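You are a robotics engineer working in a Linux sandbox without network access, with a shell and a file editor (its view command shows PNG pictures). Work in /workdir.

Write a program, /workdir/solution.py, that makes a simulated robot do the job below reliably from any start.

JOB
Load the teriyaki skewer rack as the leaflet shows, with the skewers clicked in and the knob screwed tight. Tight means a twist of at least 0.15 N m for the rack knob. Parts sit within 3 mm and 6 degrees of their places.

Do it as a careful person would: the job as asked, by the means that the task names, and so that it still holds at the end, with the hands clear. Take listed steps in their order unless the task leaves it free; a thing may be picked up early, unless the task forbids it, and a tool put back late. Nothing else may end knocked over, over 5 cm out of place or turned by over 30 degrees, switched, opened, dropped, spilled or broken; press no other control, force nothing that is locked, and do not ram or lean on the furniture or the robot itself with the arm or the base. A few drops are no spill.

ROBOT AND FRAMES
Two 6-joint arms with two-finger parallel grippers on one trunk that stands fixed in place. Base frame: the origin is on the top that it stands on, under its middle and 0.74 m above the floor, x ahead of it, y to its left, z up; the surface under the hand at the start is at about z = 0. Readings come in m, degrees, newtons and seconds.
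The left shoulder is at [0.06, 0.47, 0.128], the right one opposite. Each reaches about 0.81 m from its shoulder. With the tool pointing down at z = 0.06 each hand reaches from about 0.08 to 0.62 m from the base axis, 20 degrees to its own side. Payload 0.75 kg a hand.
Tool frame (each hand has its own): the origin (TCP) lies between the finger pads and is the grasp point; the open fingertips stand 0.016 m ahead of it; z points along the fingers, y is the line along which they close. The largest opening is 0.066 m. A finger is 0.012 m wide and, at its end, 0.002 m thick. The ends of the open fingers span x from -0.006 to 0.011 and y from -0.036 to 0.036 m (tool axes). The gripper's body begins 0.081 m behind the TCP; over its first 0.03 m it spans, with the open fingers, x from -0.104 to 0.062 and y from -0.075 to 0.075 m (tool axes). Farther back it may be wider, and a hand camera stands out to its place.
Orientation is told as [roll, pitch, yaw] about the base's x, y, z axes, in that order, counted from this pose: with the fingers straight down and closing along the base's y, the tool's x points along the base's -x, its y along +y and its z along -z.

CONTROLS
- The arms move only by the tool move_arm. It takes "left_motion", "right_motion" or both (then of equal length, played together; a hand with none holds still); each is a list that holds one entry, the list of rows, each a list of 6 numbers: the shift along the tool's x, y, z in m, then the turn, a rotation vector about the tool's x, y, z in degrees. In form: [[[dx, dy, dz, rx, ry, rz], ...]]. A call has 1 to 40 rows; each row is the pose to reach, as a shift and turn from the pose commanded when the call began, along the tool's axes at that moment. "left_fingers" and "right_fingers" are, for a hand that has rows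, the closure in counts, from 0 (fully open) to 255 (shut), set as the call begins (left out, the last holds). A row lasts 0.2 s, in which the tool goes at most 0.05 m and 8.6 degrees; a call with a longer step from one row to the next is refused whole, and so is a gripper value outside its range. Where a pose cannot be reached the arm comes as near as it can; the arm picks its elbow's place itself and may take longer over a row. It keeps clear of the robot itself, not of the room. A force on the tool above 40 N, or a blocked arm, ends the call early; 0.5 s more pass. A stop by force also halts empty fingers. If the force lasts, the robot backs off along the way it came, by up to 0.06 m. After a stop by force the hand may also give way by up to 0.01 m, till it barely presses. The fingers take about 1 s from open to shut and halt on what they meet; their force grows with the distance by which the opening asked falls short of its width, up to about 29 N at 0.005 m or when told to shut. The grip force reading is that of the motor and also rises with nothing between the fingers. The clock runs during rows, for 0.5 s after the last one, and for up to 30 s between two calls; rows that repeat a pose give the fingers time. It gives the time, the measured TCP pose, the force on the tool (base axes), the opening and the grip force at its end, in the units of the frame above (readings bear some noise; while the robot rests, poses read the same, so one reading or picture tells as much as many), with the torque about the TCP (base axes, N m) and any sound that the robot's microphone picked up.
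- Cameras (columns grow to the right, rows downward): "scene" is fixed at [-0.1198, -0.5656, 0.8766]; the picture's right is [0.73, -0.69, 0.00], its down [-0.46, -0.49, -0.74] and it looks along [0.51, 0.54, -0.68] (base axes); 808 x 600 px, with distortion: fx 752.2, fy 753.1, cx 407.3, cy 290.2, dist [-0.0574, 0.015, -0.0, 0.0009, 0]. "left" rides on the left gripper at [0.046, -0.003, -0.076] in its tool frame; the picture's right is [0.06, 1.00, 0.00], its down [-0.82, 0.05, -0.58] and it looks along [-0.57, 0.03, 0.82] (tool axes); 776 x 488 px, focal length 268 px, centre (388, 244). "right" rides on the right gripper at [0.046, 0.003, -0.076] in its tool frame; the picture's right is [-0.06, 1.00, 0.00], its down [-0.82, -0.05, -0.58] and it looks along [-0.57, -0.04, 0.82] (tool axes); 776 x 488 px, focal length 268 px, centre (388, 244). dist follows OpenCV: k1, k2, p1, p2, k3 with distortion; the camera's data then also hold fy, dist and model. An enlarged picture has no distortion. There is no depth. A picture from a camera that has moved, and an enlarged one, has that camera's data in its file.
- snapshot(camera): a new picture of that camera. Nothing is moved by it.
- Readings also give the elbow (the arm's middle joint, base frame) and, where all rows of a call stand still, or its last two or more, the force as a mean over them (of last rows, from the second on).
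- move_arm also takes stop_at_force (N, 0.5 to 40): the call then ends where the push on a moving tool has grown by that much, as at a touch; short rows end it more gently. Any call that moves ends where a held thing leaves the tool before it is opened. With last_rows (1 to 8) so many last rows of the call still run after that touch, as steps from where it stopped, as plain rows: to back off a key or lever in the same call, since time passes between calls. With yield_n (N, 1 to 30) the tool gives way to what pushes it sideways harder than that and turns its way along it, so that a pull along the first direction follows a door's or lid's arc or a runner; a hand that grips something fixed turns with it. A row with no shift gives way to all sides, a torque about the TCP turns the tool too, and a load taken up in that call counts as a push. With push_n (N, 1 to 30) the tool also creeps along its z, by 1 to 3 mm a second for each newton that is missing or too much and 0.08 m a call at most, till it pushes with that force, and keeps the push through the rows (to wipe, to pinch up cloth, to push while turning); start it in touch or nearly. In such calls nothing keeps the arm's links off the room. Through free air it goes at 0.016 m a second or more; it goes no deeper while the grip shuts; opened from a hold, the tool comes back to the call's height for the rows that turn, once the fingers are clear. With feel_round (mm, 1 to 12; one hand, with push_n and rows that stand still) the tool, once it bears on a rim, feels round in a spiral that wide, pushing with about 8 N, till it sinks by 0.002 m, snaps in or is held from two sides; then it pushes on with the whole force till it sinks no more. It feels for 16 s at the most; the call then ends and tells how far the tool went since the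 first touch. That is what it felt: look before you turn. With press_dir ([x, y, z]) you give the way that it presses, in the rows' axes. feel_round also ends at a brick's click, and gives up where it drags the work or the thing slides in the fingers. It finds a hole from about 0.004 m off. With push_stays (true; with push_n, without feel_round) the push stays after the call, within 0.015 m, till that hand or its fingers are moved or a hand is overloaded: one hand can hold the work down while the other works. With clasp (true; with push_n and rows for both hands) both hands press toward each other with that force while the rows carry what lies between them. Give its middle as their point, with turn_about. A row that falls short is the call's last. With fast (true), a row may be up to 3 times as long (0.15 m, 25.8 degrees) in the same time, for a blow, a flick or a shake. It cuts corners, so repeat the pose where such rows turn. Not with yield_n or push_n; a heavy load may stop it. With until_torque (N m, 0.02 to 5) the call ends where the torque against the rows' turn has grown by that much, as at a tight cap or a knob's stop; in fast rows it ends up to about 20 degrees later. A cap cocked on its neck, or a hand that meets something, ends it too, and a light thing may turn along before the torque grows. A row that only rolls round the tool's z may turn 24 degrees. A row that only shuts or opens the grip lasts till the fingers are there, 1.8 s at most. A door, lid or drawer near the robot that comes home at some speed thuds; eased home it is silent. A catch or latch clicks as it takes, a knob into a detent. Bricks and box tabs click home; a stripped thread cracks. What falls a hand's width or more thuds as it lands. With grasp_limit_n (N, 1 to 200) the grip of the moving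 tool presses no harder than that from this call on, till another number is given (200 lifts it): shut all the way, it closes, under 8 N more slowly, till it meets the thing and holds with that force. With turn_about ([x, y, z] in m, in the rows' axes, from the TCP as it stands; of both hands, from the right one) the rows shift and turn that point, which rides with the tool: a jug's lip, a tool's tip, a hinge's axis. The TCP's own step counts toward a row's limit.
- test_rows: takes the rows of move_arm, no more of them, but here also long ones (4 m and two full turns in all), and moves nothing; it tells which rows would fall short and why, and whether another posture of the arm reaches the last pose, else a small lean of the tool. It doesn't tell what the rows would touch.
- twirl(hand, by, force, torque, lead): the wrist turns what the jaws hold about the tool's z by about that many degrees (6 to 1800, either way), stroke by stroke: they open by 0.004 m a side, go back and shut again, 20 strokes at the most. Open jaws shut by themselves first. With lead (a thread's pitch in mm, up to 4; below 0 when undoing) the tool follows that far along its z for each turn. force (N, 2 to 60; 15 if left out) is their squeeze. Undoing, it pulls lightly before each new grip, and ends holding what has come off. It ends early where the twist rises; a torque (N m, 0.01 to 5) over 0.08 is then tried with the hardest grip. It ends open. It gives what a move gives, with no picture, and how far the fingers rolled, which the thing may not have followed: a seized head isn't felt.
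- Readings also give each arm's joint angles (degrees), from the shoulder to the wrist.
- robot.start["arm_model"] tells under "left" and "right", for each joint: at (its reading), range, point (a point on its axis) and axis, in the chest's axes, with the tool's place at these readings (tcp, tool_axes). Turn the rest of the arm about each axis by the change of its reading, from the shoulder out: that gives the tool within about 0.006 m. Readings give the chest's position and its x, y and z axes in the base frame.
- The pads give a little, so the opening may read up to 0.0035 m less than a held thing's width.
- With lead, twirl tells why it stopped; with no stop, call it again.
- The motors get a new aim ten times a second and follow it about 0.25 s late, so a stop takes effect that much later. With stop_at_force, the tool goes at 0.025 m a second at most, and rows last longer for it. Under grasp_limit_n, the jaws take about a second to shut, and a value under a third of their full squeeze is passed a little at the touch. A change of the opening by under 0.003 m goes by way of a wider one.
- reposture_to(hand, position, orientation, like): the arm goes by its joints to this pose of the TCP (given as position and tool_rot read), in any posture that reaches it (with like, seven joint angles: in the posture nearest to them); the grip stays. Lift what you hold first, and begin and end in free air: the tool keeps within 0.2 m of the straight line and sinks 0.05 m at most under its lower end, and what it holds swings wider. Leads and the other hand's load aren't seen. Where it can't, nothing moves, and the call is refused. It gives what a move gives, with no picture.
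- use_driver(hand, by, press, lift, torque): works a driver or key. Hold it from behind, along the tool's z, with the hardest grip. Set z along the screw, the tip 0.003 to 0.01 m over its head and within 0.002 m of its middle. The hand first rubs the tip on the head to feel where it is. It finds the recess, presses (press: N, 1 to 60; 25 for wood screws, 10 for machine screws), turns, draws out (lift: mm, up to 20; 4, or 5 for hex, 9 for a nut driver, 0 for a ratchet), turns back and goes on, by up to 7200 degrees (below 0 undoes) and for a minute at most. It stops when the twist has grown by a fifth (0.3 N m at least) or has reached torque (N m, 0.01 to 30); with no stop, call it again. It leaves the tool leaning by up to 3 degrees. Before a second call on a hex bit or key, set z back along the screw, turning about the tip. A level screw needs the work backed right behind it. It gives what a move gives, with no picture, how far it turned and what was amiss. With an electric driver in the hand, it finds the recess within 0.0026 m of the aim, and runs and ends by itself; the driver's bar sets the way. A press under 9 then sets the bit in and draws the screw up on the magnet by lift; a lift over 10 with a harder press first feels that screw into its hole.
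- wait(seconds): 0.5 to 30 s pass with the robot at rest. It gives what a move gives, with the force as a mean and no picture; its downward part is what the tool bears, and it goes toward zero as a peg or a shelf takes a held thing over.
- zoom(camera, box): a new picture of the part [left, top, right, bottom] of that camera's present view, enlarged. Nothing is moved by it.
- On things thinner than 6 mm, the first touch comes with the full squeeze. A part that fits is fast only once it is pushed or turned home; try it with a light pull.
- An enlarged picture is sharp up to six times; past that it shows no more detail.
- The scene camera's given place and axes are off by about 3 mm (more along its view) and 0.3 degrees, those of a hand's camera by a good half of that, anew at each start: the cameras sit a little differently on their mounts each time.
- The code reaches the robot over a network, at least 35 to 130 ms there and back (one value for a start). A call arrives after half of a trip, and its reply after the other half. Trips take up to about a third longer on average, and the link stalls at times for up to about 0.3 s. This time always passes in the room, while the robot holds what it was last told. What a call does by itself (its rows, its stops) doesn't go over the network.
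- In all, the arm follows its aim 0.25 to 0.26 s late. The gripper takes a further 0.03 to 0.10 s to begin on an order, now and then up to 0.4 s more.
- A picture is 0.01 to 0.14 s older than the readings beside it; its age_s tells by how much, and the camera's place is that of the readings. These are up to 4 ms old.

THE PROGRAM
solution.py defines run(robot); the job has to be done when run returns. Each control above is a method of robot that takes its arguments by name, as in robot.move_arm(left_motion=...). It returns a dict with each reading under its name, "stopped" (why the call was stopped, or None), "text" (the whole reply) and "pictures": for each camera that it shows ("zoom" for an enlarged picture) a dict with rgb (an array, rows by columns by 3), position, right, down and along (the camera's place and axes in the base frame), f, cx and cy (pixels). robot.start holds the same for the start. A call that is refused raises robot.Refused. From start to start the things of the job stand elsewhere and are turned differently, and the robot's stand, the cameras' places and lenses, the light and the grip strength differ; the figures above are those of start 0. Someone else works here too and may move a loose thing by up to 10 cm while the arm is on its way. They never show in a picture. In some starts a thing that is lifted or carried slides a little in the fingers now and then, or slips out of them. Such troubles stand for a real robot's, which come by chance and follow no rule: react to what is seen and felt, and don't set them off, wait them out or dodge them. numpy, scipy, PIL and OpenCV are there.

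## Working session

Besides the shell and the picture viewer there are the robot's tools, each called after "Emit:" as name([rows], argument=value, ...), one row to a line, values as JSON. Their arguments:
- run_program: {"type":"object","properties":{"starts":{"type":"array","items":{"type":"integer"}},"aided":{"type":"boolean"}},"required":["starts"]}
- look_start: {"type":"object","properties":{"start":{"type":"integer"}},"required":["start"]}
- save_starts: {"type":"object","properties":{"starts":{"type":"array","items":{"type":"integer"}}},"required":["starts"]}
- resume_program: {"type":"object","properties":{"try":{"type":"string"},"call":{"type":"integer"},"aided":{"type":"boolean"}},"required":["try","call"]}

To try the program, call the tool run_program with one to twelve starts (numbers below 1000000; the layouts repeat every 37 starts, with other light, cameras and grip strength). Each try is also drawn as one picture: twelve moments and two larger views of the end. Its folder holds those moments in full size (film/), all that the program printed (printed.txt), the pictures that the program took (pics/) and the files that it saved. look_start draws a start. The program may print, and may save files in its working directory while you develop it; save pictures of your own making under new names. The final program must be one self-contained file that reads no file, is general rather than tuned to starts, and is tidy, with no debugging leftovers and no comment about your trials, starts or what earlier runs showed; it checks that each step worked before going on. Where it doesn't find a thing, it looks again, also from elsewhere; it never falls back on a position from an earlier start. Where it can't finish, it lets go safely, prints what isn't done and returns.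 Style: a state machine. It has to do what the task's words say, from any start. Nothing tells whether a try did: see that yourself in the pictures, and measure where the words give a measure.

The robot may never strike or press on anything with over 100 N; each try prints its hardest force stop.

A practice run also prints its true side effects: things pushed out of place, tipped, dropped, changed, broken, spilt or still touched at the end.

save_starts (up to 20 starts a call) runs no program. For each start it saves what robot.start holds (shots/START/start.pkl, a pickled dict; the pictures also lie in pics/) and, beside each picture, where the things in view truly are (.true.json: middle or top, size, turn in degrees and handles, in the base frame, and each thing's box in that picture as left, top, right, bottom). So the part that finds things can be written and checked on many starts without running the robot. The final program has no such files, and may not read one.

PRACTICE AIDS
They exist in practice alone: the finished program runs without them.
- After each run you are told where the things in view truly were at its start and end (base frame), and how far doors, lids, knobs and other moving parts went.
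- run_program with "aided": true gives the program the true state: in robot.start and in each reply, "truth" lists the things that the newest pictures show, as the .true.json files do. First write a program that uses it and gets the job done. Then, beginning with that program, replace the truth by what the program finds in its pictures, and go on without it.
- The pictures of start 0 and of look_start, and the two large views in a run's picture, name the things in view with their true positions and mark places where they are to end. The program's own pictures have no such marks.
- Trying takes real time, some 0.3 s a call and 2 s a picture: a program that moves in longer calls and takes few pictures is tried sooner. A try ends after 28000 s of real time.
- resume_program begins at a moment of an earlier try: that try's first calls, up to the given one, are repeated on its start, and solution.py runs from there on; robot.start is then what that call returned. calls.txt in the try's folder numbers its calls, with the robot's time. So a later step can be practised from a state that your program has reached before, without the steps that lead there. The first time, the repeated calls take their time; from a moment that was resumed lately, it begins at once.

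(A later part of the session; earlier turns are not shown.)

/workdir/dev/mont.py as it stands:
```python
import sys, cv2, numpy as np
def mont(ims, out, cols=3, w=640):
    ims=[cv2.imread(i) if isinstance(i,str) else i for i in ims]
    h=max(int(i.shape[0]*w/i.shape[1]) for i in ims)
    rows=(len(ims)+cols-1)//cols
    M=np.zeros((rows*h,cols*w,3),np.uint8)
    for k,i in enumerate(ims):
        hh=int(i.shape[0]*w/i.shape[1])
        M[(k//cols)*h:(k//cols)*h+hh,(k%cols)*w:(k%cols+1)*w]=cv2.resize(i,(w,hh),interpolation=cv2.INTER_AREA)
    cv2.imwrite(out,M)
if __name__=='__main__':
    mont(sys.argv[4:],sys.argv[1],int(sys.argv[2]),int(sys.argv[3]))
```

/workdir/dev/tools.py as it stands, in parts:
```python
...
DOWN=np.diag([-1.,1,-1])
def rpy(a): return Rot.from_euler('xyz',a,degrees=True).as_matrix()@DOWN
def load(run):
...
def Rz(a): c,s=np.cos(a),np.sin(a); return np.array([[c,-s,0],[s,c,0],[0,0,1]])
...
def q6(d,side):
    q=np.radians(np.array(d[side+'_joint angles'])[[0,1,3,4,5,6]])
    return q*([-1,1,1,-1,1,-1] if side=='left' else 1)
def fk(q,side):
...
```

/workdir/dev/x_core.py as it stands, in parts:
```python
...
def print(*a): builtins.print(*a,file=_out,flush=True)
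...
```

Emit:
run_program(starts=[1,4,5])

```text
start 1: the program ran to its end; ended at 245 s after 182 calls; force stops 0; side effects: none; picture: runs/004_start1/film.png
truly, at the start (base frame, m): skewer rack middle [0.379, 0.095, 0.094], turned -91.0 degrees; chicken chunk middle [0.181, 0.41, 0.02], turned 81.0 degrees; chicken chunk middle [0.169, 0.339, 0.02], turned 128.0 degrees; chicken chunk middle [0.158, 0.268, 0.02], turned 175.0 degrees; mushroom cap middle [0.226, -0.081, 0.021], turned 122.0 degrees; mushroom cap middle [0.228, -0.153, 0.021], turned 169.0 degrees; mushroom cap middle [0.229, -0.225, 0.021], turned -144.0 degrees; chicken chunk middle [0.252, 0.398, 0.02], turned 143.0 degrees; chicken chunk middle [0.24, 0.327, 0.02], turned -170.0 degrees; chicken chunk middle [0.229, 0.256, 0.02], turned -123.0 degrees; pineapple chunk middle [0.297, -0.08, 0.018], turned -176.0 degrees; pineapple chunk middle [0.299, -0.153, 0.018], turned -129.0 degrees; pineapple chunk middle [0.301, -0.226, 0.018], turned -82.0 degrees; broccoli crown middle [0.37, -0.078, 0.029], turned -145.0 degrees; broccoli crown middle [0.371, -0.15, 0.029], turned -98.0 degrees; broccoli crown middle [0.373, -0.222, 0.029], turned -51.0 degrees
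truly, at the end (base frame, m): skewer rack middle [0.379, 0.095, 0.094], turned -91.0 degrees; chicken chunk middle [0.181, 0.41, 0.02], turned 81.0 degrees; chicken chunk middle [0.169, 0.339, 0.02], turned 128.0 degrees; chicken chunk middle [0.158, 0.268, 0.02], turned 175.0 degrees; mushroom cap middle [0.226, -0.081, 0.021], turned 122.0 degrees; mushroom cap middle [0.228, -0.153, 0.021], turned 169.0 degrees; mushroom cap middle [0.229, -0.225, 0.021], turned -144.0 degrees; chicken chunk middle [0.252, 0.398, 0.02], turned 143.0 degrees; chicken chunk middle [0.24, 0.327, 0.02], turned -170.0 degrees; chicken chunk middle [0.229, 0.256, 0.02], turned -123.0 degrees; pineapple chunk middle [0.297, -0.08, 0.018], turned -176.0 degrees; pineapple chunk middle [0.299, -0.153, 0.018], turned -129.0 degrees; pineapple chunk middle [0.301, -0.226, 0.018], turned -82.0 degrees; broccoli crown middle [0.37, -0.078, 0.029], turned -145.0 degrees; broccoli crown middle [0.371, -0.15, 0.029], turned -98.0 degrees; broccoli crown middle [0.373, -0.222, 0.029], turned -51.0 degrees

start 4: the program ran to its end; ended at 263 s after 182 calls; force stops 0; side effects: none; picture: runs/004_start4/film.png
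truly, at the start (base frame, m): skewer rack middle [0.361, 0.145, 0.094], turned -90.0 degrees; chicken chunk middle [0.198, 0.468, 0.02], turned 93.0 degrees; chicken chunk middle [0.201, 0.396, 0.02], turned 140.0 degrees; chicken chunk middle [0.205, 0.324, 0.02], turned -173.0 degrees; mushroom cap middle [0.313, -0.016, 0.021], turned 117.0 degrees; mushroom cap middle [0.307, -0.087, 0.021], turned 164.0 degrees; mushroom cap middle [0.302, -0.159, 0.021], turned -149.0 degrees; chicken chunk middle [0.269, 0.472, 0.02], turned 155.0 degrees; chicken chunk middle [0.273, 0.4, 0.02], turned -158.0 degrees; chicken chunk middle [0.277, 0.328, 0.02], turned -111.0 degrees; pineapple chunk middle [0.383, -0.021, 0.018], turned 179.0 degrees; pineapple chunk middle [0.378, -0.094, 0.018], turned -134.0 degrees; pineapple chunk middle [0.374, -0.167, 0.018], turned -87.0 degrees; broccoli crown middle [0.457, -0.026, 0.029], turned -150.0 degrees; broccoli crown middle [0.451, -0.098, 0.029], turned -103.0 degrees; broccoli crown middle [0.445, -0.17, 0.029], turned -56.0 degrees
truly, at the end (base frame, m): skewer rack middle [0.361, 0.145, 0.094], turned -90.0 degrees; chicken chunk middle [0.198, 0.468, 0.02], turned 93.0 degrees; chicken chunk middle [0.201, 0.396, 0.02], turned 140.0 degrees; chicken chunk middle [0.205, 0.324, 0.02], turned -173.0 degrees; mushroom cap middle [0.313, -0.016, 0.021], turned 117.0 degrees; mushroom cap middle [0.307, -0.087, 0.021], turned 164.0 degrees; mushroom cap middle [0.302, -0.159, 0.021], turned -149.0 degrees; chicken chunk middle [0.269, 0.472, 0.02], turned 155.0 degrees; chicken chunk middle [0.273, 0.4, 0.02], turned -158.0 degrees; chicken chunk middle [0.277, 0.328, 0.02], turned -111.0 degrees; pineapple chunk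 middle [0.383, -0.021, 0.018], turned 179.0 degrees; pineapple chunk middle [0.378, -0.094, 0.018], turned -134.0 degrees; pineapple chunk middle [0.374, -0.167, 0.018], turned -87.0 degrees; broccoli crown middle [0.457, -0.026, 0.029], turned -150.0 degrees; broccoli crown middle [0.451, -0.098, 0.029], turned -103.0 degrees; broccoli crown middle [0.445, -0.17, 0.029], turned -56.0 degrees

start 5: the program ran to its end; ended at 252 s after 182 calls; force stops 0; side effects: none; picture: runs/004_start5/film.png
truly, at the start (base frame, m): skewer rack middle [0.371, 0.135, 0.094], turned -93.0 degrees; chicken chunk middle [0.223, 0.486, 0.02], turned 90.0 degrees; chicken chunk middle [0.223, 0.414, 0.02], turned 137.0 degrees; chicken chunk middle [0.224, 0.342, 0.02], turned -176.0 degrees; mushroom cap middle [0.275, -0.035, 0.021], turned 123.0 degrees; mushroom cap middle [0.277, -0.107, 0.021], turned 170.0 degrees; mushroom cap middle [0.28, -0.179, 0.021], turned -143.0 degrees; chicken chunk middle [0.295, 0.486, 0.02], turned 152.0 degrees; chicken chunk middle [0.295, 0.414, 0.02], turned -161.0 degrees; chicken chunk middle [0.296, 0.342, 0.02], turned -114.0 degrees; pineapple chunk middle [0.345, -0.033, 0.018], turned -175.0 degrees; pineapple chunk middle [0.348, -0.106, 0.018], turned -128.0 degrees; pineapple chunk middle [0.352, -0.178, 0.018], turned -81.0 degrees; broccoli crown middle [0.419, -0.03, 0.029], turned -144.0 degrees; broccoli crown middle [0.421, -0.102, 0.029], turned -97.0 degrees; broccoli crown middle [0.423, -0.174, 0.029], turned -50.0 degrees
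truly, at the end (base frame, m): skewer rack middle [0.371, 0.135, 0.094], turned -93.0 degrees; chicken chunk middle [0.223, 0.486, 0.02], turned 90.0 degrees; chicken chunk middle [0.223, 0.414, 0.02], turned 137.0 degrees; chicken chunk middle [0.224, 0.342, 0.02], turned -176.0 degrees; mushroom cap middle [0.275, -0.035, 0.021], turned 123.0 degrees; mushroom cap middle [0.277, -0.107, 0.021], turned 170.0 degrees; mushroom cap middle [0.28, -0.179, 0.021], turned -143.0 degrees; chicken chunk middle [0.295, 0.486, 0.02], turned 152.0 degrees; chicken chunk middle [0.295, 0.414, 0.02], turned -161.0 degrees; chicken chunk middle [0.296, 0.342, 0.02], turned -114.0 degrees; pineapple chunk middle [0.345, -0.033, 0.018], turned -175.0 degrees; pineapple chunk middle [0.348, -0.106, 0.018], turned -128.0 degrees; pineapple chunk middle [0.352, -0.178, 0.018], turned -81.0 degrees; broccoli crown middle [0.419, -0.03, 0.029], turned -144.0 degrees; broccoli crown middle [0.421, -0.102, 0.029], turned -97.0 degrees; broccoli crown middle [0.423, -0.174, 0.029], turned -50.0 degrees
```

```bash
cd /workdir/dev; cat ../runs/004*/out.txt; python3 ba.py left 004_start1 004_start4 004_start5; cat > fit2.py <<'E'
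from tools import *
from scipy.optimize import least_squares
import sys
side=sys.argv[1];OUT=[]
for run in sys.argv[2:]:
  V,C,R,X,cnt=pickle.load(open(f'ba_{run}_{side}.pkl','rb'))
  D=[]
  for v,c,r in zip(V,C,R):
    d=v['state'];q=q6(d,side);p,Rt,P,A=fk(q,side);Rr=rpy(d[side+'_tool_rot']);pr=np.array(d[side+'_position'])
    D.append((v['position'],v['R'],P,A,Rr,pr,q))
  def res(x,show=False):
    o=[];S=[]
    G=Rot.from_rotvec(x[:3]).as_matrix()
    for (c0,r0,P,A,Rr,pr,q),c,r,n in zip(D,C,R,cnt):
        w=Rot.from_matrix(G@r@r0.T).as_rotvec()
        dq=np.r_[x[7:10],np.linalg.solve(A[3:].T,w-x[7:10]@A[:3])]
        t=dq[:3]@np.cross(A[:3],P[4]-P[:3])+Rot.from_rotvec(w).apply(c0+Rr@x[10:13]-P[4])+P[4]-c0
        e=(G@(c-C.mean(0))*(1+x[6])+C.mean(0)+x[3:6]-c0-t)*1e3
        o.append(e*min(1,n/100)); S.append(np.r_[np.degrees(dq[3:]),Rz(-q[0])@e])
    if show: return np.array(S)
    return np.r_[np.concatenate(o),x[7:10]/.01,x[10:13]/.003]
  r=least_squares(res,np.zeros(13));x=r.x
  print(' dq',np.degrees(x[7:10]),'cam',x[10:13]*1e3,'G',np.degrees(x[:3]),x[3:7]*1e3,'rms',r.fun.std())
  OUT.append(res(x,True))
for i,d in enumerate(D):
  print('%4.0f %4.0f %4.0f'%tuple(np.degrees(d[6][3:])),*['| %5.2f %5.2f %5.2f  %4.1f %4.1f %4.1f'%tuple(o[i]) for o in OUT])
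E
python3 fit2.py left 004_start1 004_start4 004_start5
```

```text
none [-1.23 -1.22 -2.68  0.21  1.57 -0.27] [1.4  1.9  1.21 0.04 0.14 0.09]
a [-0.41  0.04 -3.61  0.1   1.54 -0.1 ] [0.63 0.39 0.57 0.07 0.14 0.18]
b [-0.5  -0.31 -3.43 -0.06  1.48 -0.09] [0.8  0.75 0.81 0.13 0.19 0.11]
c [-0.77  0.24 -3.05  0.06  1.65 -0.04] [0.63 0.54 1.1  0.09 0.21 0.09]
d [-0.68  0.3  -2.92  0.04  1.52 -0.01] [0.57 0.54 0.93 0.08 0.17 0.13]
none [-1.35 -0.33 -4.73 -0.17  1.58 -0.21] [1.47 1.84 1.5  0.09 0.18 0.22]
a [ 0.43  0.45 -6.12 -0.14  1.61  0.08] [0.56 0.84 0.66 0.08 0.11 0.12]
b [-0.02 -0.51 -5.63 -0.16  1.59 -0.06] [0.57 0.76 1.26 0.07 0.15 0.11]
c [-0.35 -0.2  -5.44 -0.2   1.57 -0.06] [0.94 0.5  0.98 0.08 0.13 0.1 ]
d [-0.15  0.07 -5.18 -0.18  1.57 -0.02] [0.51 0.5  0.66 0.05 0.16 0.07]
none [-1.17  0.22 -3.93  0.04  1.61 -0.33] [1.64 2.07 1.21 0.05 0.13 0.05]
a [-0.02  0.09 -5.02  0.    1.64  0.02] [0.56 0.69 0.68 0.08 0.15 0.11]
b [-0.81 -0.12 -4.93  0.02  1.73 -0.03] [0.54 0.31 0.94 0.09 0.18 0.1 ]
c [-0.03 -0.27 -4.36  0.01  1.6  -0.11] [0.74 0.63 0.88 0.08 0.12 0.12]
d [-0.77  0.15 -4.12  0.05  1.56 -0.07] [0.32 0.68 0.5  0.11 0.1  0.09]
pts 379 med 0.19013212382675915 n [136 127 123 125 121 129 106 129 120 120 121 107  77 102 109 116 137 105  77  31  84 103 140 130 117 117 128  99  99 102 129 129 119  97 107 117 116 110 126 122 124 110
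 116  97]
pts 358 med 0.2594012649778729 n [103 100 100  99  84  83 112  95 110 115  90  80  71  90 114 114 108  96  73  37  76  86 110  97  97  94  97  87  89  82 104 104  82  67  95  89  99 103 105 102  90  88
 102 103]
pts 602 med 0.2162607243971401 n [200 201 190 204 152 194 203 194 190 169 175 161 108 154 179 161 159 166 120  86 141 160 186 234 178 186 179 140 165 155 176 164 188 162 174 175 169 174 174 187 174 141
 195 184]
 dq [ 0.   -0.16 -0.02] cam [ 2.04 -0.62  1.01] G [ 1.62 -3.32  0.62] [  4.81   4.92  -0.73 -10.03] rms 0.3715975009342099
 dq [ 0.   -0.35  0.1 ] cam [-1.15  1.11 -1.09] G [-1.9   1.65  2.19] [-4.02 -3.87  2.91 -1.09] rms 0.5121843710297658
 dq [-0.    0.09 -0.08] cam [ 1.05 -1.55  2.47] G [ 2.42 -1.67  2.5 ] [ 1.08  3.8  -2.28  2.28] rms 0.21773212328904848
  -0   97   -0 |  3.69 -0.67 -0.41  -0.0 -0.2 -0.2 | -2.13 -0.22 -2.64   0.2 -0.1 -0.1 |  3.26  1.06 -2.57  -0.0  0.1  0.1
   2   97   -0 |  3.65 -0.67 -0.40   0.0  0.1 -0.3 | -2.15 -0.22 -2.66   0.2 -0.1  0.1 |  3.25  1.10 -2.56   0.3 -0.1  0.2
   5   97   -2 |  3.64 -0.63 -0.43  -0.1  0.5  0.0 | -2.14 -0.22 -2.69   0.3 -0.2  0.1 |  3.25  1.09 -2.54  -0.0  0.3  0.1
  10   98   -4 |  3.53 -0.42 -0.44   1.0  1.0  0.9 | -2.12 -0.25 -2.69  -0.4  0.0 -0.0 |  3.26  1.09 -2.50   0.1  0.1  0.3
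  20   98   -8 |  3.67 -0.51 -0.42   0.1  0.6 -0.5 | -2.14 -0.21 -2.70  -0.0  0.4  0.0 |  3.26  1.11 -2.42  -0.2  0.3  0.1
  10   98   -5 |  3.66 -0.52 -0.44   0.6 -0.0  0.4 | -2.07 -0.29 -2.69  -0.4 -0.3 -0.8 |  3.30  1.08 -2.47   0.1 -0.2 -0.1
   5   98   -2 |  3.65 -0.61 -0.42   0.4  0.2  0.3 | -2.25 -0.16 -2.67   0.6  0.6  0.6 |  3.26  1.08 -2.54   0.2 -0.0 -0.1
   2   98   -1 |  3.63 -0.63 -0.42   0.4  0.2  0.6 | -2.20 -0.20 -2.67   0.4  0.7  0.2 |  3.26  1.06 -2.55  -0.1 -0.1 -0.1
   0   98   -0 |  3.70 -0.70 -0.41   0.2 -0.1  0.1 | -2.22 -0.18 -2.66   0.3  0.7  0.5 |  3.24  1.05 -2.57  -0.0 -0.3  0.0
  -2   97    1 |  3.69 -0.72 -0.40  -0.1 -0.0 -0.0 | -2.23 -0.18 -2.66   0.7  0.4  0.4 |  3.27  1.04 -2.57  -0.1  0.1  0.0
  -5   98    2 |  3.72 -0.79 -0.40  -0.3 -0.3 -0.2 | -2.24 -0.20 -2.65   0.1  0.8  0.2 |  3.29  1.01 -2.59  -0.3 -0.3 -0.1
 -10   98    4 |  3.66 -0.83 -0.36  -0.5 -0.1 -0.1 | -2.13 -0.30 -2.57  -0.4 -0.1 -0.3 |  3.24  1.00 -2.62  -0.2 -0.1  0.1
 -20   99    8 |  3.64 -0.92 -0.26  -0.8  0.3 -0.1 | -2.13 -0.21 -2.60  -0.2 -0.6  0.1 |  3.18  0.99 -2.66  -0.1  0.4  0.3
 -10   98    4 |  3.67 -0.84 -0.34  -0.5 -0.1 -0.3 | -2.02 -0.47 -2.53  -1.5 -0.8 -1.2 |  3.26  0.97 -2.60  -0.4 -0.3 -0.3
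  -5   98    3 |  3.69 -0.76 -0.38  -0.2 -0.4 -0.0 | -2.18 -0.20 -2.72   0.4 -0.7  0.4 |  3.28  0.99 -2.60  -0.3 -0.1 -0.5
  -2   97    2 |  3.70 -0.74 -0.42  -0.1 -0.3 -0.2 | -2.20 -0.21 -2.65  -0.0  0.4  0.2 |  3.29  1.03 -2.57  -0.3 -0.5 -0.0
  -0   98    0 |  3.75 -0.72 -0.42  -0.2 -0.7 -0.3 | -2.15 -0.25 -2.68   0.0 -0.2  0.0 |  3.26  1.06 -2.58   0.0  0.1  0.1
  -0  103    0 |  3.65 -0.68 -0.40   0.3  0.0 -0.1 | -2.37 -0.01 -2.64   1.6  1.9  1.1 |  3.22  1.09 -2.57   0.3  0.3  0.5
  -0  109    0 |  3.65 -0.73 -0.42  -0.2  0.1  0.0 | -2.25 -0.05 -2.72   1.5  0.8  0.4 |  3.23  1.05 -2.57   0.0  0.2  0.1
   0  120    0 |  4.26 -0.91 -0.71  -1.9 -6.7 -1.0 | -2.12 -0.02 -2.70   1.5 -0.2  0.2 |  3.25  1.04 -2.57  -0.0  0.0  0.1
   0  109    0 |  3.69 -0.71 -0.41  -0.2 -0.5 -0.2 | -1.83 -0.56 -2.65  -2.8 -2.5 -1.3 |  3.24  1.07 -2.57   0.2  0.0 -0.2
   0  103    0 |  3.65 -0.71 -0.41  -0.2 -0.1  0.1 | -1.98 -0.44 -2.64  -1.6 -1.2 -0.7 |  3.28  1.03 -2.54  -0.0 -0.2 -0.6
  -0   98    0 |  3.71 -0.72 -0.40   0.0 -0.3 -0.3 | -2.08 -0.29 -2.67  -0.2 -0.5 -0.5 |  3.24  1.06 -2.55   0.1 -0.1  0.1
   0   86    0 |  3.66 -0.63 -0.41   0.2  0.3  0.5 | -2.18 -0.26 -2.68   0.2 -0.0  0.0 |  3.23  1.09 -2.55   0.1  0.2  0.2
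  -0   74    0 |  3.77 -0.64 -0.41   0.1 -0.3  0.1 | -2.19 -0.30 -2.68  -0.1 -0.3 -0.2 |  3.32  1.02 -2.57  -0.1 -0.3 -0.3
   0   62    0 |  3.85 -0.68 -0.47  -0.2 -0.4 -0.2 | -2.24 -0.33 -2.66   0.2 -0.2  0.1 |  3.30  1.05 -2.57   0.0 -0.1 -0.0
  -0   61   -4 |  3.80 -0.63 -0.44   0.1  0.4 -0.2 | -2.23 -0.36 -2.66   0.0 -0.1  0.1 |  3.28  1.08 -2.57   0.0  0.1  0.1
  -0   62  -15 |  3.95 -0.60 -0.59   0.3 -0.4  0.1 | -2.24 -0.34 -2.66   0.1  0.1  0.1 |  3.31  1.05 -2.56  -0.2  0.2 -0.3
   0   62  -35 |  3.92 -0.54 -0.54  -0.1 -0.4  0.1 | -2.14 -0.42 -2.68  -0.5 -0.2 -0.8 |  3.35  1.11 -2.61   0.2 -0.1  0.4
  -0   62  -15 |  3.87 -0.56 -0.49  -0.1 -0.0  0.4 | -2.25 -0.35 -2.65   0.1  0.5  0.1 |  3.30  1.09 -2.56   0.1  0.0  0.2
  -0   62   -5 |  3.81 -0.64 -0.46   0.1  0.3  0.0 | -2.28 -0.36 -2.61   0.1  0.3 -0.0 |  3.26  1.09 -2.55   0.1 -0.1  0.1
   0   62   -0 |  3.82 -0.67 -0.45  -0.2  0.1 -0.3 | -2.29 -0.31 -2.62  -0.1  0.3  0.3 |  3.31  1.08 -2.56   0.1 -0.1  0.0
  -0   62    5 |  3.71 -0.66 -0.39  -0.1  0.9  0.2 | -2.20 -0.36 -2.67  -0.1 -0.5 -0.3 |  3.27  1.06 -2.53  -0.0  0.1 -0.1
   0   61   15 |  3.76 -0.69 -0.42  -0.1 -0.2 -0.0 | -2.27 -0.37 -2.65  -0.2 -0.0 -0.0 |  3.21  1.10 -2.52   0.1  0.4 -0.1
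  -0   62    6 |  3.83 -0.70 -0.45  -0.0 -0.3 -0.1 | -2.26 -0.34 -2.64  -0.2 -0.1  0.0 |  3.34  1.05 -2.56  -0.1 -0.2 -0.3
  -0   61    0 |  3.83 -0.68 -0.44  -0.1  0.2 -0.2 | -2.25 -0.30 -2.64  -0.0 -0.0  0.0 |  3.31  1.05 -2.58  -0.1 -0.2 -0.3
   7   62   -4 |  3.94 -0.59 -0.56   0.1 -0.7 -0.2 | -2.23 -0.36 -2.64  -0.3  0.3 -0.2 |  3.25  1.12 -2.50   0.3  0.3  0.3
  20   63  -10 |  3.94 -0.48 -0.55   0.1 -0.1 -0.8 | -2.10 -0.42 -2.73  -0.6 -0.3 -0.6 |  3.26  1.15 -2.44   0.2 -0.0  0.1
   7   62   -4 |  3.83 -0.56 -0.47   0.2  0.4  0.2 | -2.27 -0.33 -2.65   0.1  0.4  0.2 |  3.29  1.11 -2.54   0.1 -0.1 -0.0
   0   61   -0 |  3.82 -0.64 -0.47   0.1  0.2  0.1 | -2.21 -0.32 -2.67   0.1 -0.4  0.1 |  3.29  1.05 -2.56  -0.0 -0.2 -0.1
  -6   62    3 |  3.76 -0.70 -0.42  -0.3  0.2  0.2 | -2.29 -0.31 -2.60   0.2  0.4  0.3 |  3.29  1.04 -2.58  -0.2 -0.0  0.0
 -20   63   10 |  3.61 -0.83 -0.25   0.1  0.9 -0.2 | -2.34 -0.28 -2.56   0.3  0.1  0.3 |  3.23  1.01 -2.61   0.1  0.6  0.0
  -7   62    4 |  3.78 -0.73 -0.40  -0.1 -0.2 -0.0 | -2.24 -0.34 -2.66   0.1 -0.4  0.1 |  3.30  1.03 -2.60  -0.0  0.1 -0.1
  -0   62    1 |  3.76 -0.60 -0.45   0.2  0.5  0.5 | -2.23 -0.34 -2.65   0.0 -0.2 -0.1 |  3.26  1.10 -2.57   0.2  0.2  0.2
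```

```bash
cd /workdir/dev; python3 - <<'E'
from tools import *
def ik(p,R,q,side):
    q=q.copy()
    for i in range(6):
        pp,RR,P,A=fk(q,side);J=np.r_[np.cross(A,pp-P).T,A.T]
        q+=np.linalg.solve(J,np.r_[p-pp,Rot.from_matrix(R@RR.T).as_rotvec()])
    return q,J
for run in ['003_start0','004_start1','004_start4','004_start5']:
  L,V=load(run)
  A=[];b=[];M=[];F=[];F2=[]
  for v in V:
    d=v['state'];Rr=rpy(d['left_tool_rot']);pr=np.array(d['left_position'])
    A.append(np.c_[Rr,np.eye(3)]);b.append(v['position']-pr);M.append(Rr.T@v['R'])
    p,R,_,_=fk(q6(d,'left'),'left');F.append(p-pr);F2.append(Rot.from_matrix(R@Rr.T).as_rotvec(degrees=True))
  A=np.concatenate(A);b=np.concatenate(b);x=np.linalg.lstsq(A,b)[0]
  m=Rot.from_matrix(M);print(run,x*1e3,(A@x-b).std()*1e3,(m*m.mean().inv()).as_rotvec(degrees=True).std(0),m.mean().as_rotvec(degrees=True),'fk',np.mean(F,0)*1e3,np.std(F,0)*1e3,np.mean(F2,0),np.std(F2,0))
  d=L[0][3];cp=np.array(d['left_position']);cR=DOWN.copy();E=[];T=[];G=[];S=[];qo=None
  for n,name,kw,d,dt in L:
    if 'left_motion' in kw:
      r=np.array(kw['left_motion'][0][-1]);cp=cp+cR@r[:3];cR=cR@Rot.from_rotvec(r[3:],degrees=True).as_matrix()
      q,J=ik(np.array(d['left_position']),rpy(d['left_tool_rot']),q6(d,'left'),'left');qc,_=ik(cp,cR,q,'left')
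      p,R,P,Ax=fk(q,'left')
      E.append(np.degrees(qc-q));T.append(J.T@np.r_[d['left_wrist_force'],d['left_ft_torque']])
      G.append([np.einsum('ij,ij->i',Ax,np.cross(c-P,[0,0,-1.])) for c in (P[2],P[4],p)])
  E=np.array(E);T=np.array(T);G=np.array(G)
  for j in range(6):
    X=np.c_[T[:,j],np.ones(len(E)),G[:,{1:[0,1,2],2:[1,2]}.get(j,[2]),j]];x=np.linalg.lstsq(X,E[:,j],rcond=1e-4)[0]
    print('  j',j,x,'res',(X@x-E[:,j]).std().round(3),'T range',np.percentile(T[:,j],[3,97]))
E
```

```text
003_start0 [ 46.52  -2.72 -76.15  -1.28  -0.93  -0.21] 0.1744242139321289 [0.03 0.04 0.04] [-28.19 -26.44  83.64] fk [ 0.25 -0.27  0.03] [0.25 0.21 0.19] [ 0.03  0.02 -0.06] [0.05 0.05 0.07]
  j 0 [-0.51 -0.13  0.  ] res 0.256 T range [-0.44  0.43]
  j 1 [  0.47   8.89  28.61 -32.81  -0.14] res 0.331 T range [-0.58  1.17]
  j 2 [-0.28 -2.89 17.63 -5.31] res 0.178 T range [-2.15  2.27]
  j 3 [ -0.     0.   291.42] res 0.005 T range [-0.3   0.21]
  j 4 [ 0.04 -1.28 -0.74] res 0.138 T range [-1.46  1.35]
  j 5 [-3.56 -0.08  0.  ] res 0.162 T range [-0.09  0.08]
004_start1 [ 46.3   -2.95 -76.08  -1.33   1.44  -0.12] 0.14695455960603396 [0.03 0.03 0.03] [-28.07 -26.44  83.61] fk [ 0.2  -0.31  0.05] [0.22 0.18 0.31] [ 0.04  0.03 -0.05] [0.06 0.04 0.05]
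  j 0 [-0.43  0.01  0.  ] res 0.198 T range [-0.52  0.47]
  j 1 [   0.03   35.59  122.2  -127.2     4.49] res 0.302 T range [-0.54  0.94]
  j 2 [-0.24 -4.69 21.43 -2.48] res 0.212 T range [-1.9   2.16]
  j 3 [ 0.1  -0.04 -2.76] res 0.163 T range [-0.24  0.26]
  j 4 [ 0.   -1.38 -1.36] res 0.202 T range [-1.19  1.17]
  j 5 [-3.78 -0.07  0.  ] res 0.231 T range [-0.07  0.07]
004_start4 [ 46.46  -2.76 -76.18  -1.57  -0.66  -0.23] 0.1737900463117825 [0.03 0.04 0.03] [-28.03 -26.45  83.6 ] fk [ 0.26 -0.21  0.04] [0.19 0.22 0.29] [ 0.04  0.03 -0.04] [0.06 0.05 0.05]
  j 0 [-0.58 -0.09  0.  ] res 0.191 T range [-0.58  0.55]
  j 1 [  -0.     29.48  101.59 -104.52    2.48] res 0.325 T range [-0.62  0.95]
  j 2 [-0.28 -7.8  28.74 -1.06] res 0.171 T range [-1.9   1.83]
  j 3 [ 0.28  0.24 -4.56] res 0.169 T range [-0.28  0.26]
  j 4 [ 0.03 -0.92 -1.75] res 0.166 T range [-1.18  1.1 ]
  j 5 [-3.8  -0.14  0.  ] res 0.283 T range [-0.09  0.1 ]
004_start5 [ 46.51  -2.76 -76.06  -1.23   0.39  -0.08] 0.15589037009882123 [0.04 0.03 0.03] [-28.08 -26.46  83.71] fk [ 0.16 -0.34 -0.02] [0.23 0.17 0.28] [ 0.04  0.04 -0.05] [0.05 0.05 0.05]
  j 0 [-0.62 -0.01  0.  ] res 0.209 T range [-0.49  0.45]
  j 1 [  0.08  27.42  94.44 -98.13   2.88] res 0.325 T range [-0.5   1.09]
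  j 2 [ -0.25   5.69 -15.32  -1.34] res 0.172 T range [-1.9   2.15]
  j 3 [ 0.43  0.02 -2.78] res 0.183 T range [-0.27  0.27]
  j 4 [ 0.04 -1.16 -1.81] res 0.157 T range [-1.19  1.18]
  j 5 [-4.07 -0.12  0.  ] res 0.273 T range [-0.09  0.1 ]
```

```bash
cd /workdir/dev; python3 - <<'E'
from tools import *
for h in ('left','right'):
  ims=[]
  for s in range(12):
    d=pickle.load(open(f'../shots/{s}/start.pkl','rb'));p=d['pictures'][h]
    im=p['rgb'][:,:,::-1]
    c=np.concatenate([im[168:218,275:315],im[168:218,460:500]],1)
    c=cv2.resize(c,None,fx=4,fy=4,interpolation=cv2.INTER_CUBIC)
    c[::40]=(0,255,0);c[:,::40]=(0,255,0)
    ims.append(c)
    print(h,s,rpy(d[h+'_tool_rot']).T@(p['position']-d[h+'_position'])*1e3,d[h+'_finger_gap'])
  mont(ims,f'../pics/m_{h}.png',4,320)
E
```

```text
left 0 [ 47.79  -3.68 -75.94] 0.0661
left 1 [ 48.09  -1.65 -75.88] 0.0658
left 2 [ 47.76  -2.2  -75.97] 0.0658
left 3 [ 48.36  -2.94 -75.8 ] 0.066
left 4 [ 47.92  -3.55 -75.5 ] 0.066
left 5 [ 47.86  -2.25 -75.81] 0.0661
left 6 [ 44.83  -2.58 -75.84] 0.066
left 7 [ 46.64  -1.29 -76.  ] 0.0661
left 8 [ 45.86  -1.47 -75.78] 0.0658
left 9 [ 45.07  -3.6  -76.12] 0.0659
left 10 [ 46.5   -4.57 -76.04] 0.066
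left 11 [ 45.19  -3.55 -75.63] 0.0659
right 0 [ 46.26   2.07 -74.83] 0.0658
right 1 [ 47.24   2.67 -74.41] 0.0661
right 2 [ 47.29   2.24 -74.79] 0.0661
right 3 [ 46.73   2.01 -74.62] 0.0661
right 4 [ 46.69   1.84 -74.69] 0.0658
right 5 [ 47.19   2.16 -74.89] 0.0661
right 6 [ 45.71   3.78 -74.54] 0.0663
right 7 [ 47.55   3.19 -74.61] 0.0661
right 8 [ 46.96   3.72 -75.11] 0.0657
right 9 [ 45.55   3.17 -74.95] 0.066
right 10 [ 45.53   2.3  -74.64] 0.066
right 11 [ 45.5    2.78 -75.02] 0.0661
```

View /workdir/pics/m_left.png

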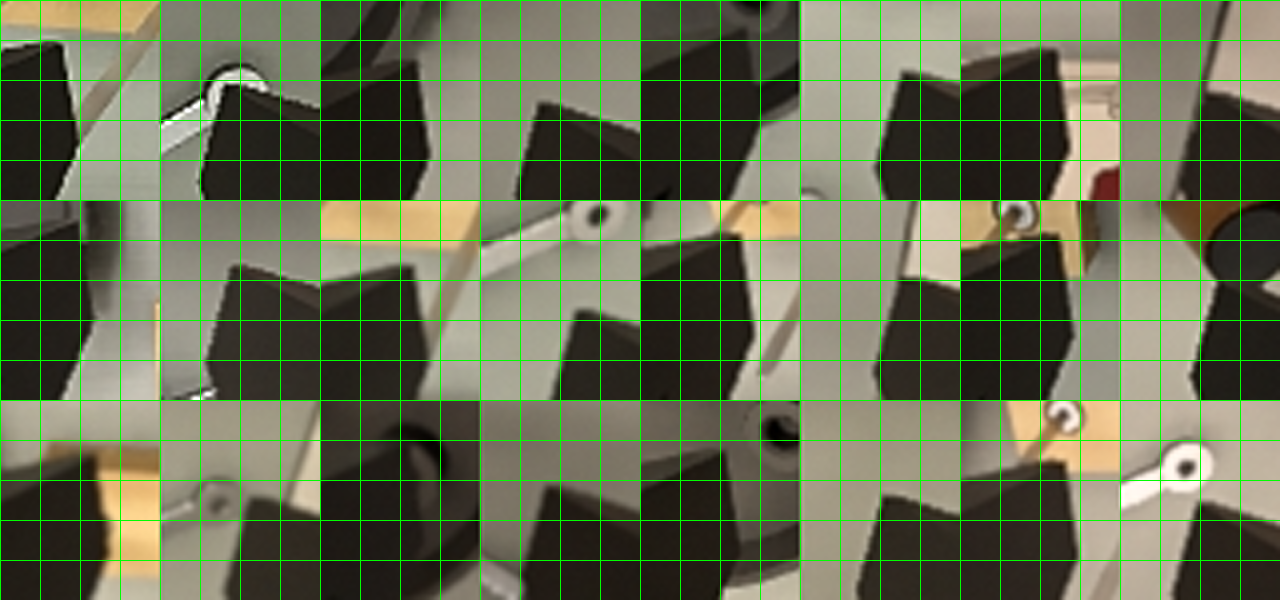

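```bash
cd /workdir/dev; cat > p1_arm.py <<'E'
"""Loads the teriyaki skewer rack: skewers, five layers of food, top spider, knob."""
import itertools

import cv2
import numpy as np
from scipy import ndimage
from scipy.linalg import block_diag
from scipy.optimize import least_squares
from scipy.spatial.transform import Rotation

UP = np.array([0.0, 0.0, 1.0])
TOOL_DOWN = np.diag([-1.0, 1.0, -1.0])
FULL_GAP = 0.066


# ---------------------------------------------------------------- geometry

def turn(vector):
    return cv2.Rodrigues(np.asarray(vector, float))[0]


def turn_vector(matrix):
    return Rotation.from_matrix(matrix).as_rotvec()


def attitude(heading, tilt=0.0, spin=0.0, roll=0.0):
    """Tool axes: fingers down, leaning along the heading by tilt, across it by roll."""
    lean = Rotation.from_euler("ZXY", [heading, roll, -tilt], degrees=True).as_matrix()
    return lean @ turn(UP * np.radians(spin)) @ TOOL_DOWN


def unit(vector):
    return vector / np.linalg.norm(vector, axis=-1, keepdims=True)


def toward(degrees):
    angle = np.radians(degrees)
    return np.stack([np.cos(angle), np.sin(angle), 0.0 * angle], axis=-1)


def bearing(vector):
    return np.degrees(np.arctan2(vector[1], vector[0]))


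def wrap(degrees, period=360.0):
    return (degrees + period / 2) % period - period / 2


def at_height(point, z):
    return np.array([point[0], point[1], z])


def apart(a, b):
    """Distance in plan."""
    return float(np.hypot(a[0] - b[0], a[1] - b[1]))


class View:
    """A picture together with the pose of the camera that took it."""

    def __init__(self, picture, tool, mount):
        self.rgb = np.asarray(picture["rgb"])
        self.focal = picture["f"]
        self.centre = np.array([picture["cx"], picture["cy"]]) - 0.5
        self.size = np.array(self.rgb.shape[1::-1])
        self.place(tool, mount)

    def place(self, tool, mount):
        self.tcp, self.tool_axes = tool
        self.eye = self.tcp + self.tool_axes @ mount[0]
        self.axes = self.tool_axes @ mount[1]

    def project(self, points):
        local = (np.asarray(points) - self.eye) @ self.axes
        return local[..., :2] / np.maximum(local[..., 2:], 1e-3) * self.focal + self.centre

    def ray(self, pixels):
        flat = (np.asarray(pixels, float) - self.centre) / self.focal
        return unit(np.concatenate([flat, np.ones_like(flat[..., :1])], axis=-1) @ self.axes.T)

    def on_level(self, pixels, z):
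        ray = self.ray(pixels)
        return self.eye + ray * (z - self.eye[2]) / ray[..., 2:]

    def in_tool(self, points):
        return (points - self.tcp) @ self.tool_axes


# -------------------------------------------------------------------- arms

class Arm:
    """One arm, moved in true coordinates through its calibrated joint offsets."""

    FRICTION_BAND = np.radians([0.45, 0.45, 0.65, 0.25, 0.25, 0.3])

    def __init__(self, robot, side):
        self.robot, self.side = robot, side
        sign = 1.0 if side == "left" else -1.0
        self.shoulder = np.array([0.06, 0.47 * sign, 0.128])
        self.joint_signs = np.array([-sign, 1, 1, -sign, 1, -sign])
        self.errors = np.zeros(15)
        self.read(robot.start)
        picture = robot.start["pictures"][side]
        axes = np.array([picture["right"], picture["down"], picture["along"]]).T
        self.nominal_mount = (np.array([0.0464, -0.0028 * sign, -0.0761]),
                              turn(turn_vector(self.chain(self.joints)[1].T @ axes)))
        self.sag = np.radians([0, 0, -0.2, 0, -0.9, 0])
        self.command = self.joints + self.sag

    def chain(self, joints):
        """TCP, tool axes, and a point on each joint's axis with that axis."""
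        links = ([0, 0, 0], [0.06, 0, 0.3], [0, 0, 0.3], [0, 0, 0], [0, 0, 0], [0, 0, 0.1997])
        point, frame, points, axes = self.shoulder, np.eye(3), [], []
        for angle, index, link in zip(joints, (2, 1, 1, 2, 1, 2), links):
            points.append(point)
            axes.append(frame[:, index])
            frame = frame @ turn(np.eye(3)[index] * angle)
            point = point + frame @ link
        return point, frame, np.array(points), np.array(axes)

    def solve(self, position, axes, seed):
        joints = np.array(seed)
        for _ in range(40):
            tcp, frame, points, hinges = self.chain(joints)
            miss = np.r_[position - tcp, turn_vector(axes @ frame.T)]
            if np.abs(miss).max() < 1e-6:
                break
            jacobian = np.r_[np.cross(hinges, tcp - points).T, hinges.T]
            step = np.linalg.solve(jacobian.T @ jacobian + 1e-5 * np.eye(6), jacobian.T @ miss)
            joints += step * min(1.0, 0.4 / np.abs(step).max())
        return joints

    def joint_error(self, joints, errors):
        """Zero offsets plus the bending of shoulder, elbow and wrist under the arm's weight."""
        tcp, _, points, hinges = self.chain(joints)
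        lever = np.einsum("ij,ij->i", hinges, np.cross((points[4] + tcp) / 2 - points, -UP))
        error = errors[:6].copy()
        error[[1, 2, 4]] += lever[[1, 2, 4]] * errors[12:15]
        return error

    def true_pose(self, joints, errors):
        return self.chain(joints + self.joint_error(joints, errors))[:2]

    def mount(self, errors):
        return self.nominal_mount[0] + errors[6:9], turn(errors[9:12]) @ self.nominal_mount[1]

    def joints_for(self, position, axes, seed):
        true = self.solve(position, axes, seed)
        return true - self.joint_error(true, self.errors)

    def read(self, reply):
        side = self.side
        axes = Rotation.from_euler("xyz", reply[side + "_tool_rot"], degrees=True).as_matrix() @ TOOL_DOWN
        coarse = np.radians(np.delete(reply[side + "_joint angles"], 2)) * self.joint_signs
        self.joints = self.solve(np.array(reply[side + "_position"]), axes, coarse)
        self.tcp, self.axes = self.true_pose(self.joints, self.errors)
        self.gap = reply[side + "_finger_gap"]
        self.force = np.array(reply.get(side + "_mean force", reply[side + "_wrist_force"]))
        self.reply = reply

    def play(self, commands, gap=None, **options):
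        """Runs a list of joint commands as rows; tells whether all of them were reached."""
        for first in range(0, len(commands), 40):
            origin, frame = self.chain(self.command)[:2]
            batch = commands[first:first + 40]
            poses = [self.chain(joints) for joints in batch]
            rows = [np.r_[(pose[0] - origin) @ frame, np.degrees(turn_vector(frame.T @ pose[1]))].tolist()
                    for pose in poses]
            arguments = {self.side + "_motion": [rows], **options}
            if gap is not None and first == 0:
                arguments[self.side + "_fingers"] = int(round(255 * (1 - gap / FULL_GAP)))
            self.read(self.robot.move_arm(**arguments))
            self.command = batch[-1]
            if self.reply["stopped"] or "out of reach" in self.reply["text"]:
                self.command = self.joints + self.sag
                return False
        return True

    def line(self, start, position, axes, step):
        """Joint values along the straight way from the joints start to a true pose."""
        origin, frame = self.true_pose(start, self.errors)
        swing = turn_vector(frame.T @ axes)
        count = int(max(np.linalg.norm(position - origin) / step, np.degrees(np.linalg.norm(swing)) / 7.5)) + 1
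        way = [start]
        for part in np.arange(1, count + 1) / count:
            way.append(self.joints_for(origin + part * (position - origin), frame @ turn(part * swing), way[-1]))
        return way[1:]

    def move(self, *poses, step=0.035, gap=None, **options):
        way = [self.command - self.sag]
        for position, axes in poses:
            way += self.line(way[-1], np.asarray(position, float), axes, step)
        return self.play([joints + self.sag for joints in way[1:] + way[-1:]], gap, **options)

    def shiver(self, command):
        """A dying shiver that leaves the joints in the middle of their friction bands."""
        band = self.FRICTION_BAND * [1, 1, -1, 1, 1, 1]
        return [command + band * size for size in (1.7, -1.5, 1.3, -1.15, 1.0, -0.8, 0.0)]

    def settle(self, position, axes, tolerance=0.0012, tries=4):
        goal = self.joints_for(position, axes, self.joints)
        for attempt in range(tries):
            way = [joints + self.sag for joints in self.line(self.command - self.sag, position, axes, 0.03)]
            if not self.play(way + self.shiver(goal + self.sag)):
                return False
            self.sag += (goal - self.joints) * (0.6 if attempt else 0.85)
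            if np.linalg.norm(position - self.tcp) < tolerance:
                break
        return True

    def grip(self, gap, **options):
        return self.play([self.command], gap, **options)

    def look(self):
        picture = self.robot.snapshot(camera=self.side)["pictures"][self.side]
        return View(picture, (self.tcp, self.axes), self.mount(self.errors))

    def look_closely(self, points, margin):
        """An enlarged picture that holds the points with a margin (m) around them."""
        whole = View(self.robot.start["pictures"][self.side], (self.tcp, self.axes), self.mount(self.errors))
        offsets = margin * np.r_[np.eye(3), -np.eye(3)] @ whole.axes.T
        pixels = whole.project(np.reshape(points, (-1, 1, 3)) + offsets).reshape(-1, 2)
        low, high = pixels.min(axis=0), pixels.max(axis=0)
        half = whole.size / 2 * np.clip(((high - low) / whole.size).max(), 1 / 6, 1.0)
        middle = np.clip((low + high) / 2, half, whole.size - half)
        box = [int(round(edge)) for edge in np.r_[middle - half, middle + half]]
        picture = self.robot.zoom(camera=self.side, box=box)["pictures"]["zoom"]
        return View(picture, (self.tcp, self.axes), self.mount(self.errors))


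# ------------------------------------------------------------- calibration

def find_features(view):
    """SIFT features of the picture's stereographic map, which turning the camera leaves alike."""
    scale, half = 2.4 * view.focal, np.array([345, 260])

    def flat(mapped):
        radial = (mapped - half) / scale
        return 2 * radial / (1 - (radial ** 2).sum(axis=-1, keepdims=True))

    grid = np.dstack(np.meshgrid(np.arange(2 * half[0]), np.arange(2 * half[1])))
    source = (flat(grid) * view.focal + view.centre).astype(np.float32)
    grey = cv2.remap(cv2.cvtColor(view.rgb, cv2.COLOR_RGB2GRAY), source, None, cv2.INTER_CUBIC)
    inside = ((source > 8) & (source < view.size - 8)).all(axis=-1).astype(np.uint8)
    sift = cv2.SIFT_create(1500, contrastThreshold=0.015, enable_precise_upscale=True)
    keys, descriptors = sift.detectAndCompute(grey, inside)
    return flat(np.array([key.pt for key in keys]).reshape(-1, 2)), descriptors


def find_tracks(views):
    """Features seen in three views or more, each as a list of (view index, image direction)."""
    features = [find_features(view) for view in views]
    parent = {}

    def root(node):
        while parent.setdefault(node, node) != node:
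            node = parent[node]
        return node

    for i, j in itertools.combinations(range(len(views)), 2):
        (here, first), (there, second) = features[i], features[j]
        if min(len(here), len(there)) < 20:
            continue
        pairs = np.array([(best.queryIdx, best.trainIdx) for best, other in cv2.BFMatcher().knnMatch(first, second, k=2)
                          if best.distance < 0.75 * other.distance
                          and np.abs(here[best.queryIdx] - there[best.trainIdx]).max() > 0.01])
        if len(pairs) < 20:
            continue
        fits = cv2.findEssentialMat(here[pairs[:, 0]], there[pairs[:, 1]], np.eye(3),
                                    cv2.USAC_ACCURATE, 0.999, 1 / views[i].focal)[1]
        if fits is not None and fits.sum() >= 15:
            for a, b in pairs[fits[:, 0] > 0]:
                parent[root((i, a))] = root((j, b))
    groups = {}
    for node in list(parent):
        groups.setdefault(root(node), []).append(node)
    return [[(i, features[i][0][k]) for i, k in group] for group in groups.values()
            if len({i for i, _ in group}) == len(group) >= 3]


def meet(eyes, rays):
    """The point nearest to all the rays, and how firmly they fix it."""
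    across = np.eye(3) - np.einsum("ki,kj->kij", rays, rays)
    total = across.sum(axis=0) + 1e-9 * np.eye(3)
    return np.linalg.solve(total, np.einsum("kij,kj->i", across, eyes)), np.linalg.eigvalsh(total)[0]


def calibrate(arm, views, readings):
    """Bundle adjustment of the arm's errors; returns how many sightings agree with the result."""
    points, sightings = [], []
    for track in find_tracks(views):
        eyes = np.array([views[i].eye for i, _ in track])
        rays = np.array([unit(views[i].axes @ np.r_[seen, 1.0]) for i, seen in track])
        point, firmness = meet(eyes, rays)
        if firmness > 0.01 and ((point - eyes) * rays).sum(axis=1).min() > 0.08:
            sightings += [(i, len(points), seen) for i, seen in track]
            points.append(point)
    if len(points) < 30:
        return 0
    points = np.array(points)
    view_of, point_of, seen = (np.array(column) for column in zip(*sightings))
    count, size = len(views), len(arm.errors)
    spread = np.r_[0.001, 0.008, 0.008, 0.06, 0.03, 0.06, [0.002] * 3, [0.005] * 3, 0.01, 0.01, 0.02,
                   np.tile([0.00015] * 3 + [0.0007] * 3, count)]
    state = np.r_[arm.errors, np.zeros(6 * count)]

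    def cameras(values):
        for view, joints, slack in zip(views, readings, values[size:].reshape(-1, 6)):
            tcp, axes = arm.true_pose(joints, values)
            view.place((tcp + slack[:3], turn(slack[3:]) @ axes), arm.mount(values))
        return np.array([view.eye for view in views]), np.array([view.axes for view in views])

    def gather(index, values, length):
        total = np.zeros((length,) + values.shape[1:])
        np.add.at(total, index, values)
        return total

    for step in range(20):
        eyes, axes = cameras(state)
        if step % 10 == 0:
            nudged = [cameras(state + 1e-5 * nudge) for nudge in np.eye(len(state))]
            by_state = np.array([np.c_[e - eyes, turn_vector(a @ axes.transpose(0, 2, 1))].ravel()
                                 for e, a in nudged]).T / 1e-5
        offset = points[point_of] - eyes[view_of]
        local = np.einsum("kij,ki->kj", axes[view_of], offset)
        miss = (local[:, :2] / local[:, 2:] - seen) * views[0].focal
        by_local = np.concatenate([np.tile(np.eye(2), (len(local), 1, 1)), -local[:, :2, None] / local[:, 2:, None]], 2)
        by_point = views[0].focal / local[:, 2:, None] * by_local @ axes[view_of].transpose(0, 2, 1)
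        by_camera = np.concatenate([-by_point, np.cross(by_point, offset[:, None])], axis=2)
        weight = (10 / (1 + (miss ** 2).sum(axis=1) / max(0.5, 10 * 0.7 ** step) ** 2))[:, None, None]
        point_t, camera_t = weight * by_point.transpose(0, 2, 1), weight * by_camera.transpose(0, 2, 1)
        inverse = np.linalg.inv(gather(point_of, point_t @ by_point, len(points)) + 100 * np.eye(3))
        point_slope = gather(point_of, point_t @ miss[..., None], len(points))
        mixed = np.zeros((len(points), count, 6, 3))
        mixed[point_of, view_of] = camera_t @ by_point
        mixed = mixed.reshape(len(points), -1, 3)
        reduced = (block_diag(*gather(view_of, camera_t @ by_camera, count))
                   - np.tensordot(mixed @ inverse, mixed, ([0, 2], [0, 2])))
        slope = (gather(view_of, camera_t @ miss[..., None], count).ravel()
                 - (mixed @ inverse @ point_slope).sum(axis=0).ravel())
        change = -np.linalg.solve(by_state.T @ reduced @ by_state + np.diag(spread ** -2),
                                  by_state.T @ slope + state / spread ** 2)
        points -= (inverse @ (point_slope + (by_state @ change @ mixed)[..., None]))[..., 0]
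        state += change
    cameras(state)
    arm.errors = state[:size]
    arm.read(arm.reply)
    return int((np.linalg.norm(miss, axis=1) < 0.8).sum())
E
cat > d_log.py <<'E'


import pickle, time, builtins
np.set_printoptions(precision=2,suppress=True,linewidth=170)
_out=open('out.txt','w')
class Log:
    me=None
    def __init__(s,robot):
        s.r=robot; s.start=robot.start; s.Refused=robot.Refused; s.n=0; Log.me=s
        s.f=open('log.pkl','wb'); s.put('start',{},robot.start,0)
    def put(s,name,kw,rep,dt):
        d={k:v for k,v in rep.items() if k!='pictures'}
        d['pictures']={c:{k:v for k,v in p.items() if k!='rgb'} for c,p in rep.get('pictures',{}).items()}
        pickle.dump((s.n,name,kw,d,dt),s.f); s.f.flush(); s.n+=1
        if name not in('zoom','snapshot'):
            x=[l for l in rep['text'].split('\n') if not l.startswith(('left_','right_','chest','clock','left joints','right joints'))]
            if x or rep['stopped']: print('  >>',name,rep['stopped'],x)
    def __getattr__(s,name):
        def f(**kw):
            t=time.time(); rep=getattr(s.r,name)(**kw); s.put(name,kw,rep,time.time()-t); return rep
        return f
def print(*a): builtins.print('[%d]'%(Log.me.n-1),*a,file=_out,flush=True)
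_vf=open('views.pkl','wb')
def _wrap(fn):
    def g(self,*a,**k):
        v=fn(self,*a,**k); d=dict(v.__dict__); d.pop('rgb'); d['n']=Log.me.n-1; d['side']=self.side; d['joints']=self.joints; d['errors']=self.errors; d['gap']=self.gap;d['nominal']=self.nominal_mount
        import sys; d['by']=sys._getframe(1).f_code.co_name
        pickle.dump(d,_vf); _vf.flush(); return v
    return g
Arm.look=_wrap(Arm.look); Arm.look_closely=_wrap(Arm.look_closely)
E
cat > e3.py <<'E'
TOUR={'left':[(0.25,0.42,0.30,-10,0,0),(0.36,0.44,0.30,-15,0,0),(0.34,0.33,0.28,0,-50,0),(0.22,0.30,0.26,10,20,0),(0.22,0.22,0.24,25,50,0),(0.30,0.20,0.30,-15,0,0),(0.30,0.17,0.26,0,40,20),(0.30,0.17,0.26,0,40,-20),(0.33,0.15,0.25,0,130,0),(0.33,0.15,0.25,0,70,0),(0.28,0.05,0.24,15,50,0),(0.25,0.07,0.24,0,-20,0)],
'right':[(0.28,-0.40,0.28,0,0,0),(0.22,-0.30,0.26,15,-40,0),(0.30,-0.25,0.28,-15,0,0),(0.30,-0.17,0.26,0,-40,20),(0.30,-0.17,0.26,0,-40,-20),(0.33,-0.15,0.25,0,-130,0),(0.33,-0.12,0.25,0,-70,0),(0.28,-0.05,0.24,20,-40,0),(0.28,-0.12,0.24,0,20,0)]}
def tour(arm):
    views=[];rd=[]
    for x,y,z,t,s,r in TOUR[arm.side]:
        p=np.array([x,y,z]); arm.move((p,attitude(bearing(p-arm.shoulder),t,s,r)))
        views.append(arm.look()); rd.append(arm.joints)
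    t=time.time();n=calibrate(arm,views,rd);e=arm.errors
    print(arm.side,n,np.degrees(e[:6]),e[6:9]*1e3,np.degrees(e[9:]),time.time()-t)
    return views
def run(robot):
    robot=Log(robot)
    L=Arm(robot,'left'); R=Arm(robot,'right')
    for a in (L,R): a.move((at_height(a.tcp,.3),a.axes))
    L.move(((.25,.42,.3),attitude(0)))
    tour(R); R.move(((.28,-.35,.28),attitude(20)))
    tour(L)
E
cat p1_arm.py d_log.py e3.py > ../solution.py
```

```text
(no output)
```

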